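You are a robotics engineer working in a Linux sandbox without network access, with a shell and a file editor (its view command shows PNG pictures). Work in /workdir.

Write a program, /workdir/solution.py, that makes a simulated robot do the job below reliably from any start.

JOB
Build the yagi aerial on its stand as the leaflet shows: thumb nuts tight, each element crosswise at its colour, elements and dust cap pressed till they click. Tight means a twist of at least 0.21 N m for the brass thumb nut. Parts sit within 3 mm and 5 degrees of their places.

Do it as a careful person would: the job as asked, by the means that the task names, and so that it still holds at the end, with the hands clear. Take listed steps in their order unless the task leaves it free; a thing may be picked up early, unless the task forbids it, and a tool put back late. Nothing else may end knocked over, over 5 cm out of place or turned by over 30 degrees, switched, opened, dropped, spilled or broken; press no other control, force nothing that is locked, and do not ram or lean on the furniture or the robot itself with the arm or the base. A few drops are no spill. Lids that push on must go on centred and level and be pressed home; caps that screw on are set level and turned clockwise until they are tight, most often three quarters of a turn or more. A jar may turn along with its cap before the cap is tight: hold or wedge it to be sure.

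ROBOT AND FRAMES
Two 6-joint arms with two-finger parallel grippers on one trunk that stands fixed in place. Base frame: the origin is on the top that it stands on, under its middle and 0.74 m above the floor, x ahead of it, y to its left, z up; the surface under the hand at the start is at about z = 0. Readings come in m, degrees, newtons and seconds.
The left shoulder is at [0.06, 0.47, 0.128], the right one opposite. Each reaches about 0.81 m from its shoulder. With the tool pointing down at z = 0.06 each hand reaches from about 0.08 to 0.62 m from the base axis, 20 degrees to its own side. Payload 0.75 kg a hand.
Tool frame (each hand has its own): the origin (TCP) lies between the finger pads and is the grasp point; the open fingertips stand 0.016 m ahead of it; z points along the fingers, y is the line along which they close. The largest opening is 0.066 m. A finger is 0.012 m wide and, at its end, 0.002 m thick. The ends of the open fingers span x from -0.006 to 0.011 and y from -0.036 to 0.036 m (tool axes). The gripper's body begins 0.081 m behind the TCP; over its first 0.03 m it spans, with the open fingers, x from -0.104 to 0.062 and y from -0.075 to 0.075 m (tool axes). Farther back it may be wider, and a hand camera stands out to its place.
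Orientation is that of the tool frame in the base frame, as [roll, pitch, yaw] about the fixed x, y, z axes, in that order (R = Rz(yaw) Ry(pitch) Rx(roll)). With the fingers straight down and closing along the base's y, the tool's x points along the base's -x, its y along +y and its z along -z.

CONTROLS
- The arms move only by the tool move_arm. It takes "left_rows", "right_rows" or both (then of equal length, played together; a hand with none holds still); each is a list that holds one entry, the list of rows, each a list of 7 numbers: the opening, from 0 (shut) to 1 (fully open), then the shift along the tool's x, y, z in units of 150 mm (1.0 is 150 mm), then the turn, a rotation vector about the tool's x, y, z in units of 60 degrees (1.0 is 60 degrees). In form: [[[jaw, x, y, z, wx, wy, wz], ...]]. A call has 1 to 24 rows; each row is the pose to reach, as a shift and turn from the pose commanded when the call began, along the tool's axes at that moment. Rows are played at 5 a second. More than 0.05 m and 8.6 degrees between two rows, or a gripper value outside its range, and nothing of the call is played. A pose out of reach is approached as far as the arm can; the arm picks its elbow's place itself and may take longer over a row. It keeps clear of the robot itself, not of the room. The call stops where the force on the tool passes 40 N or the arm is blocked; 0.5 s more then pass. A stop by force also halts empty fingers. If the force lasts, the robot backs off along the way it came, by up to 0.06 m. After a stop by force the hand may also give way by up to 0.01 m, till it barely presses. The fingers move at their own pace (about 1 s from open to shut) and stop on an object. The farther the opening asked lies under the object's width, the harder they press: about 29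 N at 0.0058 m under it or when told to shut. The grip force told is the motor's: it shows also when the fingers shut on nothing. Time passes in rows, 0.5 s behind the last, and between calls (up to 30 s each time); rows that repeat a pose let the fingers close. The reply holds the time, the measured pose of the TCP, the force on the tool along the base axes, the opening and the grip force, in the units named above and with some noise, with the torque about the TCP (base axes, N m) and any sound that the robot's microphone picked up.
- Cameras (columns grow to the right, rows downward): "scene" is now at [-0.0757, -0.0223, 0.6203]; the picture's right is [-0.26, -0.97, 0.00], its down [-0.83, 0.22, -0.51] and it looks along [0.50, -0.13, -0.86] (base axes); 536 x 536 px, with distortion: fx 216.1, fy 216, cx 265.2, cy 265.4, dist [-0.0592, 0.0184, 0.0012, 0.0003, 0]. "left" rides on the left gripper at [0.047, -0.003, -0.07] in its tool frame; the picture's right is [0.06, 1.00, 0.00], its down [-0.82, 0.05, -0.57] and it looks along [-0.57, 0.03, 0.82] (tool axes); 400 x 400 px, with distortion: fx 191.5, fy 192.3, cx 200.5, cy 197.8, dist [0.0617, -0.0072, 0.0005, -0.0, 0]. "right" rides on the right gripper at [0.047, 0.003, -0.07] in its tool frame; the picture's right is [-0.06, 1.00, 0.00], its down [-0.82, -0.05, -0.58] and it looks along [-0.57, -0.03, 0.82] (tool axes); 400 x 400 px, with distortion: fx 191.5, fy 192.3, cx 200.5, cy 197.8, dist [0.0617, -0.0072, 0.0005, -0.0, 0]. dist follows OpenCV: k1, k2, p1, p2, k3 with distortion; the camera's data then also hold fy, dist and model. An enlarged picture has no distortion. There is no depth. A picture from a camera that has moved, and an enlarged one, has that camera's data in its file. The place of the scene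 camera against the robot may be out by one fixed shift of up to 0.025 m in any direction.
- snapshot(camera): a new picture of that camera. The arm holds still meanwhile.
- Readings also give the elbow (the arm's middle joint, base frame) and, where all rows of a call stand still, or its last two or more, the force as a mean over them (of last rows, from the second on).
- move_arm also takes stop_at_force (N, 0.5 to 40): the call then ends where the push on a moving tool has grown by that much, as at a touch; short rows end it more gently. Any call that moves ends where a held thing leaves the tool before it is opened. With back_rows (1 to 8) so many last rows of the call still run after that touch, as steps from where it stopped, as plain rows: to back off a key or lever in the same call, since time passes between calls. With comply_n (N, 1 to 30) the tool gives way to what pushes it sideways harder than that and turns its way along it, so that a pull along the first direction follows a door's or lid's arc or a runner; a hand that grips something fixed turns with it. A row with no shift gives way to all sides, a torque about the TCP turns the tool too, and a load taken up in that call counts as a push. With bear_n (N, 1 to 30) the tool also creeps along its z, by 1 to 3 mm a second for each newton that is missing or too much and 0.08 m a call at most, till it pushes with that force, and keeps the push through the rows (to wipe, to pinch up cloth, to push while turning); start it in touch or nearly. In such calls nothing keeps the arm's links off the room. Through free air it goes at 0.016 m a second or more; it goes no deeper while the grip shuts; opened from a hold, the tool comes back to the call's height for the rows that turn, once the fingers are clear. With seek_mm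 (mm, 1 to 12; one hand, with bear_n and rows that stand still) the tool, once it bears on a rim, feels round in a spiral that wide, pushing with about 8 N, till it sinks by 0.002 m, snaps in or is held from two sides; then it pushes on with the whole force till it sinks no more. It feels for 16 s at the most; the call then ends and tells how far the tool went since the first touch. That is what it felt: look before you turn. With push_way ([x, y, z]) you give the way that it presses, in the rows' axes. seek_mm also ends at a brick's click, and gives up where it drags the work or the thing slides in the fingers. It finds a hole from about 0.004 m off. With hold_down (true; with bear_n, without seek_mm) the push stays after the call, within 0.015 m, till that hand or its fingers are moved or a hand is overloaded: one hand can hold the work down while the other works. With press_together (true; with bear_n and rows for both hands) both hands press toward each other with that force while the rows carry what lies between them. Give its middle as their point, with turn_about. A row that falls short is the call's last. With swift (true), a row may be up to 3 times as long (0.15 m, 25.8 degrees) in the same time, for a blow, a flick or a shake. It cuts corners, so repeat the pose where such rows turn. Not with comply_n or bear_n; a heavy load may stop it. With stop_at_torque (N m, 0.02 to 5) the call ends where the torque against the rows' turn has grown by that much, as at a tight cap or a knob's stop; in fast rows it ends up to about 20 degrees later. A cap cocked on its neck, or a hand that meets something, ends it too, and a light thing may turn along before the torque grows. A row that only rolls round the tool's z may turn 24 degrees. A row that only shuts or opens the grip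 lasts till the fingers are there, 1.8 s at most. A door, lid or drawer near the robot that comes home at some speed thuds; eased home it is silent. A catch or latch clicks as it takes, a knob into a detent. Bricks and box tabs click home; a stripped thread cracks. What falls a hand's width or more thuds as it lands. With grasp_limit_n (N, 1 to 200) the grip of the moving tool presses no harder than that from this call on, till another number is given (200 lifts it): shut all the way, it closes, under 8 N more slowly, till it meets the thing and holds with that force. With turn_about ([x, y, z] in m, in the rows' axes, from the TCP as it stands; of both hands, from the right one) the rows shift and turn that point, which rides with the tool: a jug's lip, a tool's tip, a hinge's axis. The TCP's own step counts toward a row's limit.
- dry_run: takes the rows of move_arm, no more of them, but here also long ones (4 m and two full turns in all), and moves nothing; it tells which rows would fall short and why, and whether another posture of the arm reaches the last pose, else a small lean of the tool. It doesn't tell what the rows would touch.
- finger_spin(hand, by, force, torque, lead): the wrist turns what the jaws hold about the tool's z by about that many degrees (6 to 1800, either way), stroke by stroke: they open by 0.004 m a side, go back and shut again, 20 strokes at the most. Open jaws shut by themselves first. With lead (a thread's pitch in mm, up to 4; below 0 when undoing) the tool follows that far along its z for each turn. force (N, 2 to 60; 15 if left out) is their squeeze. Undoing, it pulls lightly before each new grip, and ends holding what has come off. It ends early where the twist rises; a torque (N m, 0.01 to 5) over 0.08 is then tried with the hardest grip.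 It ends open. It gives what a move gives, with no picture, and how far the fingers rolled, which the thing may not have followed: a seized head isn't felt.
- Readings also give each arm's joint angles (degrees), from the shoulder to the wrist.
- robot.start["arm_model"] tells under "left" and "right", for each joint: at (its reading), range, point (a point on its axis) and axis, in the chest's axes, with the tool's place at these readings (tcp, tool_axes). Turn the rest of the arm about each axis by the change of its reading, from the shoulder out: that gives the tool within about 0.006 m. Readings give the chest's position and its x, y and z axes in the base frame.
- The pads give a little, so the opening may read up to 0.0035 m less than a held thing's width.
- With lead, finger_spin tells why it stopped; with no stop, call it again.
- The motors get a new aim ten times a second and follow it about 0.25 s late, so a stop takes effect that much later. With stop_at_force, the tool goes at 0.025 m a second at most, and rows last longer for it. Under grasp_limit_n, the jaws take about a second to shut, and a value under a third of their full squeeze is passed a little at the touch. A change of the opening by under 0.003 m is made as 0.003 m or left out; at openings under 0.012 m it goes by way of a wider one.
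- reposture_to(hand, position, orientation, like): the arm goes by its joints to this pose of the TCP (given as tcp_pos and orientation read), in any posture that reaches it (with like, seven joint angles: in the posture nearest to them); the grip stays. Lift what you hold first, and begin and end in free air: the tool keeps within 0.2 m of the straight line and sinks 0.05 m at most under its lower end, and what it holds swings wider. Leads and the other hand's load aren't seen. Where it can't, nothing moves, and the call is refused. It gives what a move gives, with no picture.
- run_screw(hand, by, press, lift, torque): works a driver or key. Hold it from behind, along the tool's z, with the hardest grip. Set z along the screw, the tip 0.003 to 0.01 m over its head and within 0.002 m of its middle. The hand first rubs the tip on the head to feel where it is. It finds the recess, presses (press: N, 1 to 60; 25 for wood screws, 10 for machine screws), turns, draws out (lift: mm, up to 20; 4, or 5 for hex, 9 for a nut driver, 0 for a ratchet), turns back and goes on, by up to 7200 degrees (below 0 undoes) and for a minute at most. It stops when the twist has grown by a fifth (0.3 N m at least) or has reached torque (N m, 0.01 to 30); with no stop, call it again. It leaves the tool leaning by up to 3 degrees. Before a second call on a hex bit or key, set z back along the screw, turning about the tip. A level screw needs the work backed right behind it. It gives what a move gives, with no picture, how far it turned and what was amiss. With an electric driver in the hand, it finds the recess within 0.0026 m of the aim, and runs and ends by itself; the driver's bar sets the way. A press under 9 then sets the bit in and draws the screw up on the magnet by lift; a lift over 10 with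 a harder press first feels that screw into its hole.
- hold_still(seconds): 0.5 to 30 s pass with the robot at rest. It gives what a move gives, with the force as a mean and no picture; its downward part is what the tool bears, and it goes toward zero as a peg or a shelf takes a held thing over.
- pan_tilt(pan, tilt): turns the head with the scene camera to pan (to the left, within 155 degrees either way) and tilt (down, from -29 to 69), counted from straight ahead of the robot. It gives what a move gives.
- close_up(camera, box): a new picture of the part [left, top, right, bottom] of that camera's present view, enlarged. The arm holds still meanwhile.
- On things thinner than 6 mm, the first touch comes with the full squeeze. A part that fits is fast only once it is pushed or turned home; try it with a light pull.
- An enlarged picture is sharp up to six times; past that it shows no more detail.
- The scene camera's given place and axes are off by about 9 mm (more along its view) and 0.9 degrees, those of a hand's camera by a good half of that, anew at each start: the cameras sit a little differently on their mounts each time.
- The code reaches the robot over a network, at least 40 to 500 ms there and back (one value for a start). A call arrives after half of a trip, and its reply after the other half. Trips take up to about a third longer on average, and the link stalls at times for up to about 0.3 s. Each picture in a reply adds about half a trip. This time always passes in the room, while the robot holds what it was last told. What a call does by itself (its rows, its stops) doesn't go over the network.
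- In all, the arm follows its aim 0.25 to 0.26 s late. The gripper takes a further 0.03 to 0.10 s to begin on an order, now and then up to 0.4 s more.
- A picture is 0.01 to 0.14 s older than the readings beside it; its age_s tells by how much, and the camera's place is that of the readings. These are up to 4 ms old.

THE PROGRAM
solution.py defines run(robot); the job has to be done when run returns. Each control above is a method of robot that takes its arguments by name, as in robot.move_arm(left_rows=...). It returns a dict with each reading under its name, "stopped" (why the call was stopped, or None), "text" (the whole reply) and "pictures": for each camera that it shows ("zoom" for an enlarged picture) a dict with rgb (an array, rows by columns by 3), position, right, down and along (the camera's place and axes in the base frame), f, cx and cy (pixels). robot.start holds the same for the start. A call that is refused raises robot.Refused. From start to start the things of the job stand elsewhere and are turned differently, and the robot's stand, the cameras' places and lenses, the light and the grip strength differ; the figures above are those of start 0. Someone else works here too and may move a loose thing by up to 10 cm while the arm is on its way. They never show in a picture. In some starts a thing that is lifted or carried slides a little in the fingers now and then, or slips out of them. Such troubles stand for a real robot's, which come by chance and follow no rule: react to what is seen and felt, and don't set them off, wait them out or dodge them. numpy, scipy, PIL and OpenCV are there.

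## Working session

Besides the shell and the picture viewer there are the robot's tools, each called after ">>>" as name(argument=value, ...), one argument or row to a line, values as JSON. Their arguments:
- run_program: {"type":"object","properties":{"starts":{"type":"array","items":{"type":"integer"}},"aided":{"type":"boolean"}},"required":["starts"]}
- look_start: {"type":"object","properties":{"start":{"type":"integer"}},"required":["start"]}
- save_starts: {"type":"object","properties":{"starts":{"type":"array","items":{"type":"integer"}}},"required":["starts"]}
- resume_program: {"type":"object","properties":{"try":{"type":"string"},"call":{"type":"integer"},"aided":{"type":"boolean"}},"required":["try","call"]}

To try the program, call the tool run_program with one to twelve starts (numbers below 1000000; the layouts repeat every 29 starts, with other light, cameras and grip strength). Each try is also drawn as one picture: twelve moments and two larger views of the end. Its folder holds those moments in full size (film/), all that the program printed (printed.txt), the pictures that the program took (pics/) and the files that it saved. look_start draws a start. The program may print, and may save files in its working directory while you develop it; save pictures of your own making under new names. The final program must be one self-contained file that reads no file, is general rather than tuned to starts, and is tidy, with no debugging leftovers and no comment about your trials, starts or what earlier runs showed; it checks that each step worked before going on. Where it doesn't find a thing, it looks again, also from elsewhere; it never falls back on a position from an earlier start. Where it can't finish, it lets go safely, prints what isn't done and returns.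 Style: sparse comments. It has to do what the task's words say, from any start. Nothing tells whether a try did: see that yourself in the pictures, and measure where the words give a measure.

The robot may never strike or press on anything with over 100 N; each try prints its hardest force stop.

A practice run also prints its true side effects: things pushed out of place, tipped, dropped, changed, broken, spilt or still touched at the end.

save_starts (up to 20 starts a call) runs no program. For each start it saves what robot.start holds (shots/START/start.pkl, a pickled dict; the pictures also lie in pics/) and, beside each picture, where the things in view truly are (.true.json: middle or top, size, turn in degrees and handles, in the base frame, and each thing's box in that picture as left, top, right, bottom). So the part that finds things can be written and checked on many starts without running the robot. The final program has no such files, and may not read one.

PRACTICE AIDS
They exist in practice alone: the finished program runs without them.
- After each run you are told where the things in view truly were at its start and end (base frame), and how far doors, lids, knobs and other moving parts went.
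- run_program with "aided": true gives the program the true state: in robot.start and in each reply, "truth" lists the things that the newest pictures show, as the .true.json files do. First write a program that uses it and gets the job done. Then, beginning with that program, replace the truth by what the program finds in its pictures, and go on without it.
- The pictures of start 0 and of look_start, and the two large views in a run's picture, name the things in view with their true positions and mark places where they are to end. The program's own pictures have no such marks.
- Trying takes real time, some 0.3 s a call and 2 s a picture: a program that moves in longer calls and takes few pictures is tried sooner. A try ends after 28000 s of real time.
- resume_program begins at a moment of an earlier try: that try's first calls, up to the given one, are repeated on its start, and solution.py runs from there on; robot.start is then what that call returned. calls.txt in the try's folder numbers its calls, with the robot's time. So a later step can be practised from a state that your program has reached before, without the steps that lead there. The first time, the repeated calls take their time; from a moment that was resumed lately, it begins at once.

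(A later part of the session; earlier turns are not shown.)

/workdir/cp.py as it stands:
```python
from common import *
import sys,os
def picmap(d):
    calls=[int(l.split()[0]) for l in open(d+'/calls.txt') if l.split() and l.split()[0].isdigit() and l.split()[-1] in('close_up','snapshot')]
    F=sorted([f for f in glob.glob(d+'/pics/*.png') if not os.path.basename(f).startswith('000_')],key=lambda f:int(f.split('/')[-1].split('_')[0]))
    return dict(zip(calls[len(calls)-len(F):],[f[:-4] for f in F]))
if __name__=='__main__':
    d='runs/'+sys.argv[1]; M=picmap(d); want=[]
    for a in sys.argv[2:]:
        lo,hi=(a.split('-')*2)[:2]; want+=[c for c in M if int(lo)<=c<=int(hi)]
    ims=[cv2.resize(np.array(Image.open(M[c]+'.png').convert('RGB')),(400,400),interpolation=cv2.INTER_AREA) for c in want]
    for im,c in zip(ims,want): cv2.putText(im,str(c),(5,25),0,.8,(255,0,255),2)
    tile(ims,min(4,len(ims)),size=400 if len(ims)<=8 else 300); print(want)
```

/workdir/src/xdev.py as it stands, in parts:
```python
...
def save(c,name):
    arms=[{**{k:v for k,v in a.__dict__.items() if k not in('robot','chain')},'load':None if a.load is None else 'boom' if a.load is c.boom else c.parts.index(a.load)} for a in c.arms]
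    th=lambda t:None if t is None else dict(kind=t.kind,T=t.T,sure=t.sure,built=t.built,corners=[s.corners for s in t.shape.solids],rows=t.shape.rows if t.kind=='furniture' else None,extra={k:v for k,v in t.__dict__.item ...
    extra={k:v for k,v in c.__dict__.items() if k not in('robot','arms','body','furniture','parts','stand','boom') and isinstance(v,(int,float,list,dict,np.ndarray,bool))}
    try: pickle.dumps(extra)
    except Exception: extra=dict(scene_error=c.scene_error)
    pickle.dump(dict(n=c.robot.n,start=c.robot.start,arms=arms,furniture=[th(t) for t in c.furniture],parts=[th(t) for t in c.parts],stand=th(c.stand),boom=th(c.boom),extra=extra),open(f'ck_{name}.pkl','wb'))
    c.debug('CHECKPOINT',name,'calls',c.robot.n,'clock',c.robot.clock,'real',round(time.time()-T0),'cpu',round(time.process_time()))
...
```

>>> run_program(
  starts=[111,118,103,100],
  aided=false,
)

```text
start 111: the program ran to its end; ended at 2157 s after 1185 calls; force stops 0; side effects: none; picture: runs/052_start111/film.png
truly, at the start (base frame, m): aerial boom middle [0.34, -0.15, 0.01], turned -90.0 degrees; brass thumb nut middle [0.303, 0.14, 0.008], turned -79.0 degrees; brass thumb nut middle [0.409, 0.269, 0.008], turned -68.0 degrees; black reflector middle [0.343, 0.281, 0.006], turned -171.0 degrees; white dipole middle [0.242, -0.133, 0.016], turned -83.0 degrees; red director middle [0.131, 0.214, 0.006], turned -136.0 degrees; red director middle [0.39, 0.203, 0.006], turned -75.0 degrees; red director middle [0.217, -0.357, 0.014], turned -179.0 degrees; yellow director middle [0.445, 0.073, 0.006], turned 155.0 degrees; yellow director middle [0.1, -0.143, 0.006], turned 116.0 degrees; yellow director middle [0.407, -0.592, 0.006], turned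 157.0 degrees; yellow director middle [0.243, -0.718, 0.006], turned -173.0 degrees; blue director middle [0.149, 0.288, 0.006], turned 173.0 degrees; blue director middle [0.291, -0.285, 0.009], turned 0.0 degrees; blue director middle [0.194, -0.283, 0.009], turned 133.0 degrees; blue director middle [0.4, -0.243, 0.006], turned 173.0 degrees
truly, at the end (base frame, m): aerial boom middle [0.24, -0.15, 0.05], turned -90.0 degrees; brass thumb nut middle [0.24, 0.078, 0.068], turned 122.0 degrees; brass thumb nut middle [0.24, 0.023, 0.068], turned 117.0 degrees; black reflector middle [0.24, -0.022, 0.065], turned -90.0 degrees; white dipole middle [0.24, -0.052, 0.07], turned -89.0 degrees; red director middle [0.24, -0.112, 0.065], turned -90.0 degrees; red director middle [0.24, -0.142, 0.065], turned -89.0 degrees; red director middle [0.24, -0.082, 0.065], turned -89.0 degrees; yellow director middle [0.24, -0.262, 0.065], turned 91.0 degrees; yellow director middle [0.24, -0.172, 0.065], turned -90.0 degrees; yellow director middle [0.24, -0.202, 0.065], turned -88.0 degrees; yellow director middle [0.24, -0.232, 0.065], turned -90.0 degrees; blue director middle [0.24, -0.382, 0.065], turned -90.0 degrees; blue director middle [0.24, -0.292, 0.065], turned -90.0 degrees; blue director middle [0.24, -0.322, 0.065], turned -91.0 degrees; blue director middle [0.24, -0.352, 0.065], turned -92.0 degrees
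0 s: find the stand
182 s: clear the stand
321 s: put the boom on the studs
  mishap at 334 s: the boom has slipped
437 s: straighten the boom
481 s: clear the bench beside the boom
481 s: tighten thumb nut 1
  mishap at 503 s: the nut part is not where it was
  the thumb nut bears 0.33 N m
692 s: tighten thumb nut 2
  the thumb nut bears 0.33 N m
859 s: press in element 1 (black)
970 s: press in element 2 (white)
1018 s: press in element 3 (red)
1063 s: press in element 4 (red)
1195 s: press in element 5 (red)
1310 s: press in element 6 (yellow)
1365 s: press in element 7 (yellow)
  mishap at 1430 s: stopped in row 12 (right hand): the held thing left the tool; the commanded pose is now the measured one
1503 s: press in element 8 (yellow)
1559 s: press in element 9 (yellow)
1687 s: press in element 10 (blue)
1800 s: press in element 11 (blue)
1852 s: press in element 12 (blue)
1930 s: press in element 13 (blue)
2033 s: press on the dust cap
2148 s: take the hands clear
The aerial is built.

start 118: the program ran to its end; ended at 1621 s after 1106 calls; force stops 0; side effects: none; picture: runs/052_start118/film.png
truly, at the start (base frame, m): aerial boom middle [0.432, -0.039, 0.01], turned 91.0 degrees; brass thumb nut middle [0.371, 0.239, 0.008], turned -94.0 degrees; brass thumb nut middle [0.367, 0.311, 0.008], turned -80.0 degrees; black reflector middle [0.496, 0.328, 0.006], turned -97.0 degrees; white dipole middle [0.275, -0.002, 0.016], turned -39.0 degrees; red director middle [0.16, 0.322, 0.006], turned 135.0 degrees; red director middle [0.524, 0.247, 0.006], turned 34.0 degrees; red director middle [0.465, -0.617, 0.006], turned 92.0 degrees; yellow director middle [0.181, 0.096, 0.006], turned 172.0 degrees; yellow director middle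 [0.279, -0.626, 0.006], turned -105.0 degrees; yellow director middle [0.254, -0.2, 0.014], turned -177.0 degrees; yellow director middle [0.199, -0.475, 0.006], turned 36.0 degrees; blue director middle [0.109, 0.198, 0.006], turned 119.0 degrees; blue director middle [0.498, -0.431, 0.006], turned 152.0 degrees; blue director middle [0.275, -0.335, 0.015], turned -45.0 degrees; blue director middle [0.406, -0.347, 0.006], turned 56.0 degrees
truly, at the end (base frame, m): aerial boom middle [0.29, -0.1, 0.05], turned -90.0 degrees; brass thumb nut middle [0.29, 0.128, 0.068], turned 96.0 degrees; brass thumb nut middle [0.29, 0.073, 0.068], turned 109.0 degrees; black reflector middle [0.291, 0.028, 0.065], turned -89.0 degrees; white dipole middle [0.29, -0.002, 0.07], turned -89.0 degrees; red director middle [0.29, -0.062, 0.065], turned -89.0 degrees; red director middle [0.29, -0.032, 0.065], turned -89.0 degrees; red director middle [0.29, -0.092, 0.065], turned -91.0 degrees; yellow director middle [0.29, -0.152, 0.065], turned -89.0 degrees; yellow director middle [0.29, -0.212, 0.065], turned -90.0 degrees; yellow director middle [0.29, -0.122, 0.065], turned -91.0 degrees; yellow director middle [0.29, -0.182, 0.065], turned -89.0 degrees; blue director middle [0.29, -0.302, 0.065], turned -90.0 degrees; blue director middle [0.29, -0.272, 0.065], turned -89.0 degrees; blue director middle [0.29, -0.332, 0.065], turned -90.0 degrees; blue director middle [0.29, -0.242, 0.065], turned -93.0 degrees
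0 s: find the stand
141 s: clear the stand
195 s: put the boom on the studs
259 s: straighten the boom
270 s: clear the bench beside the boom
276 s: tighten thumb nut 1
  the thumb nut bears 0.39 N m
431 s: tighten thumb nut 2
  the thumb nut bears 0.35 N m
575 s: press in element 1 (black)
670 s: press in element 2 (white)
708 s: press in element 3 (red)
811 s: press in element 4 (red)
914 s: press in element 5 (red)
970 s: press in element 6 (yellow)
  mishap at 984 s: the fingers do not get round the yellow part
1073 s: press in element 7 (yellow)
1142 s: press in element 8 (yellow)
1216 s: press in element 9 (yellow)
1277 s: press in element 10 (blue)
  mishap at 1305 s: stopped in row 1 (right hand): the held thing left the tool; the commanded pose is now the measured one
1363 s: press in element 11 (blue)
1421 s: press in element 12 (blue)
1460 s: press in element 13 (blue)
1550 s: press on the dust cap
1614 s: take the hands clear
The aerial is built.

start 103: the program ran to its end; ended at 1954 s after 1171 calls; force stops 0; side effects: none; picture: runs/052_start103/film.png
truly, at the start (base frame, m): aerial boom middle [0.381, 0.098, 0.01], turned -90.0 degrees; brass thumb nut middle [0.397, 0.419, 0.008], turned 81.0 degrees; brass thumb nut middle [0.463, 0.516, 0.008], turned 50.0 degrees; black reflector middle [0.302, 0.37, 0.007], turned 43.0 degrees; white dipole middle [0.602, 0.324, 0.008], turned -10.0 degrees; red director middle [0.366, 0.558, 0.006], turned 51.0 degrees; red director middle [0.323, 0.183, 0.014], turned 15.0 degrees; red director middle [0.298, -0.115, 0.014], turned -148.0 degrees; yellow director middle [0.169, 0.308, 0.006], turned -129.0 degrees; yellow director middle [0.383, -0.228, 0.006], turned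 62.0 degrees; yellow director middle [0.075, -0.154, 0.006], turned -44.0 degrees; yellow director middle [0.337, -0.406, 0.006], turned -76.0 degrees; blue director middle [0.329, 0.289, 0.013], turned 0.0 degrees; blue director middle [0.132, -0.292, 0.006], turned 54.0 degrees; blue director middle [0.482, 0.096, 0.006], turned -36.0 degrees; blue director middle [0.412, -0.354, 0.006], turned -120.0 degrees
truly, at the end (base frame, m): aerial boom middle [0.289, 0.101, 0.05], turned -90.0 degrees; brass thumb nut middle [0.29, 0.328, 0.068], turned -53.0 degrees; brass thumb nut middle [0.29, 0.273, 0.068], turned -149.0 degrees; black reflector middle [0.289, 0.229, 0.065], turned -90.0 degrees; white dipole middle [0.289, 0.199, 0.07], turned -88.0 degrees; red director middle [0.289, 0.109, 0.065], turned -90.0 degrees; red director middle [0.289, 0.169, 0.065], turned -89.0 degrees; red director middle [0.289, 0.139, 0.065], turned -90.0 degrees; yellow director middle [0.289, 0.079, 0.065], turned -89.0 degrees; yellow director middle [0.289, 0.049, 0.065], turned -89.0 degrees; yellow director middle [0.29, 0.019, 0.065], turned -90.0 degrees; yellow director middle [0.29, -0.011, 0.065], turned -90.0 degrees; blue director middle [0.29, -0.131, 0.065], turned -90.0 degrees; blue director middle [0.29, -0.071, 0.065], turned -90.0 degrees; blue director middle [0.29, -0.041, 0.065], turned -90.0 degrees; blue director middle [0.29, -0.101, 0.065], turned -90.0 degrees
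0 s: find the stand
153 s: clear the stand
258 s: put the boom on the studs
310 s: straighten the boom
321 s: clear the bench beside the boom
321 s: tighten thumb nut 1
  the thumb nut bears 0.36 N m
494 s: tighten thumb nut 2
  the thumb nut bears 0.32 N m
659 s: press in element 1 (black)
  mishap at 659 s: no way to move the black part
754 s: press in element 2 (white)
844 s: press in element 3 (red)
894 s: press in element 4 (red)
955 s: press in element 5 (red)
1070 s: press in element 6 (yellow)
1180 s: press in element 7 (yellow)
1239 s: press in element 8 (yellow)
1350 s: press in element 9 (yellow)
1453 s: press in element 10 (blue)
1566 s: press in element 11 (blue)
1656 s: press in element 12 (blue)
1722 s: press in element 13 (blue)
  mishap at 1749 s: a pose is out of reach
  mishap at 1792 s: a pose is out of reach
1894 s: press on the dust cap
1950 s: take the hands clear
The aerial is built.

start 100: the program ran to its end; ended at 2015 s after 1165 calls; force stops 0; side effects: none; picture: runs/052_start100/film.png
truly, at the start (base frame, m): aerial boom middle [0.143, 0.092, 0.01], turned 97.0 degrees; brass thumb nut middle [0.458, 0.308, 0.008], turned 144.0 degrees; brass thumb nut middle [0.391, 0.389, 0.008], turned -166.0 degrees; black reflector middle [0.568, 0.569, 0.006], turned -62.0 degrees; white dipole middle [0.308, 0.137, 0.016], turned 28.0 degrees; red director middle [0.406, 0.497, 0.006], turned 25.0 degrees; red director middle [0.246, 0.266, 0.011], turned 180.0 degrees; red director middle [0.434, 0.047, 0.006], turned -72.0 degrees; yellow director middle [0.392, 0.288, 0.006], turned -13.0 degrees; yellow director middle [0.48, -0.139, 0.006], turned -120.0 degrees; yellow director middle [0.488, -0.236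, 0.006], turned 96.0 degrees; yellow director middle [0.357, -0.217, 0.006], turned -116.0 degrees; blue director middle [0.322, 0.686, 0.006], turned 74.0 degrees; blue director middle [0.422, 0.188, 0.006], turned 118.0 degrees; blue director middle [0.338, -0.009, 0.007], turned -30.0 degrees; blue director middle [0.176, -0.381, 0.006], turned -121.0 degrees
truly, at the end (base frame, m): aerial boom middle [0.29, 0.101, 0.05], turned -90.0 degrees; brass thumb nut middle [0.29, 0.273, 0.068], turned 32.0 degrees; brass thumb nut middle [0.29, 0.328, 0.068], turned 47.0 degrees; black reflector middle [0.29, 0.229, 0.065], turned -89.0 degrees; white dipole middle [0.29, 0.199, 0.07], turned -90.0 degrees; red director middle [0.29, 0.109, 0.065], turned -91.0 degrees; red director middle [0.29, 0.169, 0.065], turned -90.0 degrees; red director middle [0.29, 0.139, 0.065], turned -90.0 degrees; yellow director middle [0.29, 0.079, 0.065], turned -89.0 degrees; yellow director middle [0.29, 0.019, 0.065], turned -89.0 degrees; yellow director middle [0.29, -0.011, 0.065], turned -90.0 degrees; yellow director middle [0.29, 0.049, 0.065], turned -89.0 degrees; blue director middle [0.29, -0.131, 0.065], turned -89.0 degrees; blue director middle [0.29, -0.071, 0.065], turned -89.0 degrees; blue director middle [0.29, -0.041, 0.065], turned -89.0 degrees; blue director middle [0.29, -0.101, 0.065], turned 91.0 degrees
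0 s: find the stand
159 s: clear the stand
231 s: put the boom on the studs
295 s: straighten the boom
306 s: clear the bench beside the boom
306 s: tighten thumb nut 1
  the thumb nut bears 0.33 N m
492 s: tighten thumb nut 2
  the thumb nut bears 0.33 N m
686 s: press in element 1 (black)
783 s: press in element 2 (white)
850 s: press in element 3 (red)
973 s: press in element 4 (red)
  mishap at 978 s: the red part is not where it was
1132 s: press in element 5 (red)
1253 s: press in element 6 (yellow)
1340 s: press in element 7 (yellow)
1380 s: press in element 8 (yellow)
1460 s: press in element 9 (yellow)
1524 s: press in element 10 (blue)
1624 s: press in element 11 (blue)
1719 s: press in element 12 (blue)
1817 s: press in element 13 (blue)
1946 s: press on the dust cap
2010 s: take the hands clear
The aerial is built.
```

```bash
cd /workdir; cmp solution.py runs/052_start111/solution.py && echo same; ls runs | tail -5; ls runs/052_start111 runs/052_start111/film
cp solution.py final_052.py
```

```text
same
051_start51
052_start100
052_start103
052_start111
052_start118
runs/052_start111:
calls.txt
film
film.png
pics
printed.txt
solution.py

runs/052_start111/film:
00_0s.png
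01_48s.png
02_144s.png
03_231s.png
04_391s.png
05_606s.png
06_841s.png
07_1035s.png
08_1418s.png
09_1573s.png
10_2047s.png
11_2157s.png
```

View /workdir/runs/052_start111/film.png

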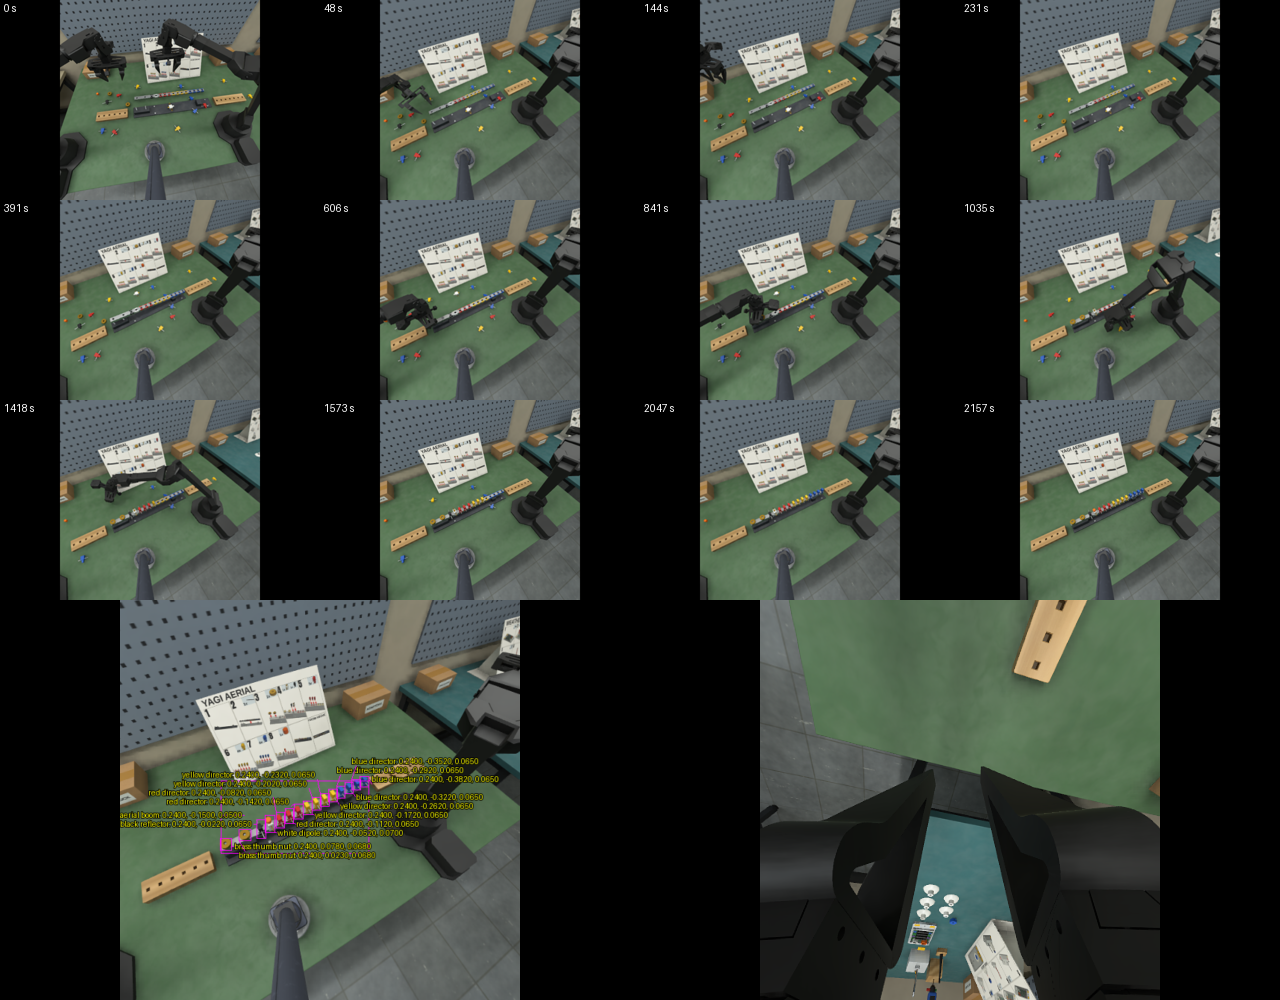

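```bash
cd /workdir; for r in runs/052_*; do echo $r $(stat -c %y $r/solution.py | cut -c12-19) $(stat -c %y $r/film.png | cut -c12-19) $(ls -t $r/pics | tail -1 | xargs -I{} stat -c %y $r/pics/{} | cut -c12-19); done
cat > endv.py <<'E'
from common import *
from cp import picmap
import sys
ims=[]
for r in sys.argv[1:]:
    M=picmap(r); n=max(M)
    a=cv2.resize(np.array(Image.open(M[n]+'.png').convert('RGB')),(300,300),interpolation=cv2.INTER_AREA); cv2.putText(a,r.split('start')[1],(5,25),0,.8,(255,0,255),2)
    f=np.array(Image.open(sorted(glob.glob(r+'/film/*.png'))[-1]).convert('RGB'))
    h=cv2.cvtColor(f,cv2.COLOR_RGB2HSV); m=(h[...,0]>100)&(h[...,0]<120)&(h[...,1]>150)&(h[...,2]>90)|(h[...,0]<4)&(h[...,1]>150)&(h[...,2]>90)
    ys,xs=np.nonzero(m); cx,cy=int(np.median(xs)),int(np.median(ys)); s=f.shape[0]//5
    x0,y0=max(0,cx-int(s*1.15)),max(0,cy-s//2)
    ims.append(np.hstack([a,cv2.resize(f[y0:y0+s,x0:x0+2*s],(600,300),interpolation=cv2.INTER_CUBIC)]))
Image.fromarray(np.vstack(ims)).save('v/a.png')
E
python3 endv.py runs/052_*
```

```text
runs/052_start100 16:22:26 00:00:00 00:00:00
runs/052_start103 16:22:27 00:00:00 00:00:00
runs/052_start111 16:22:23 00:00:00 00:00:00
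runs/052_start118 16:22:26 00:00:00 00:00:00
```

View /workdir/v/a.png

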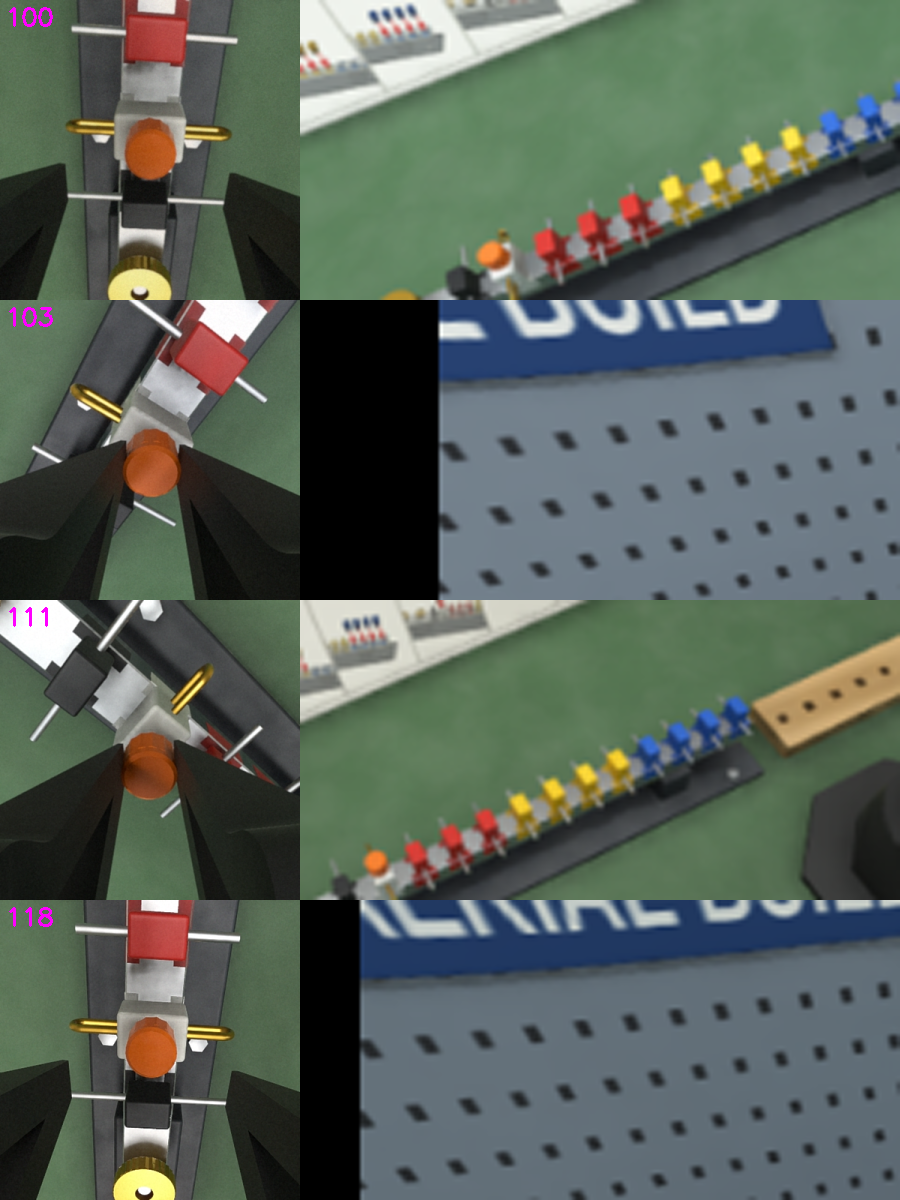

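```bash
cd /workdir; python3 - <<'E'
s=open('endv.py').read()
s=s.replace("m=(h[...,0]>100)&(h[...,0]<120)&(h[...,1]>150)&(h[...,2]>90)|(h[...,0]<4)&(h[...,1]>150)&(h[...,2]>90)","m=(h[...,0]>22)&(h[...,0]<33)&(h[...,1]>170)&(h[...,2]>130)").replace("int(s*1.15)","int(s*1.15)")
open('endv.py','w').write(s)
E
python3 endv.py runs/052_start103 runs/052_start118
```

```text
(no output)
```

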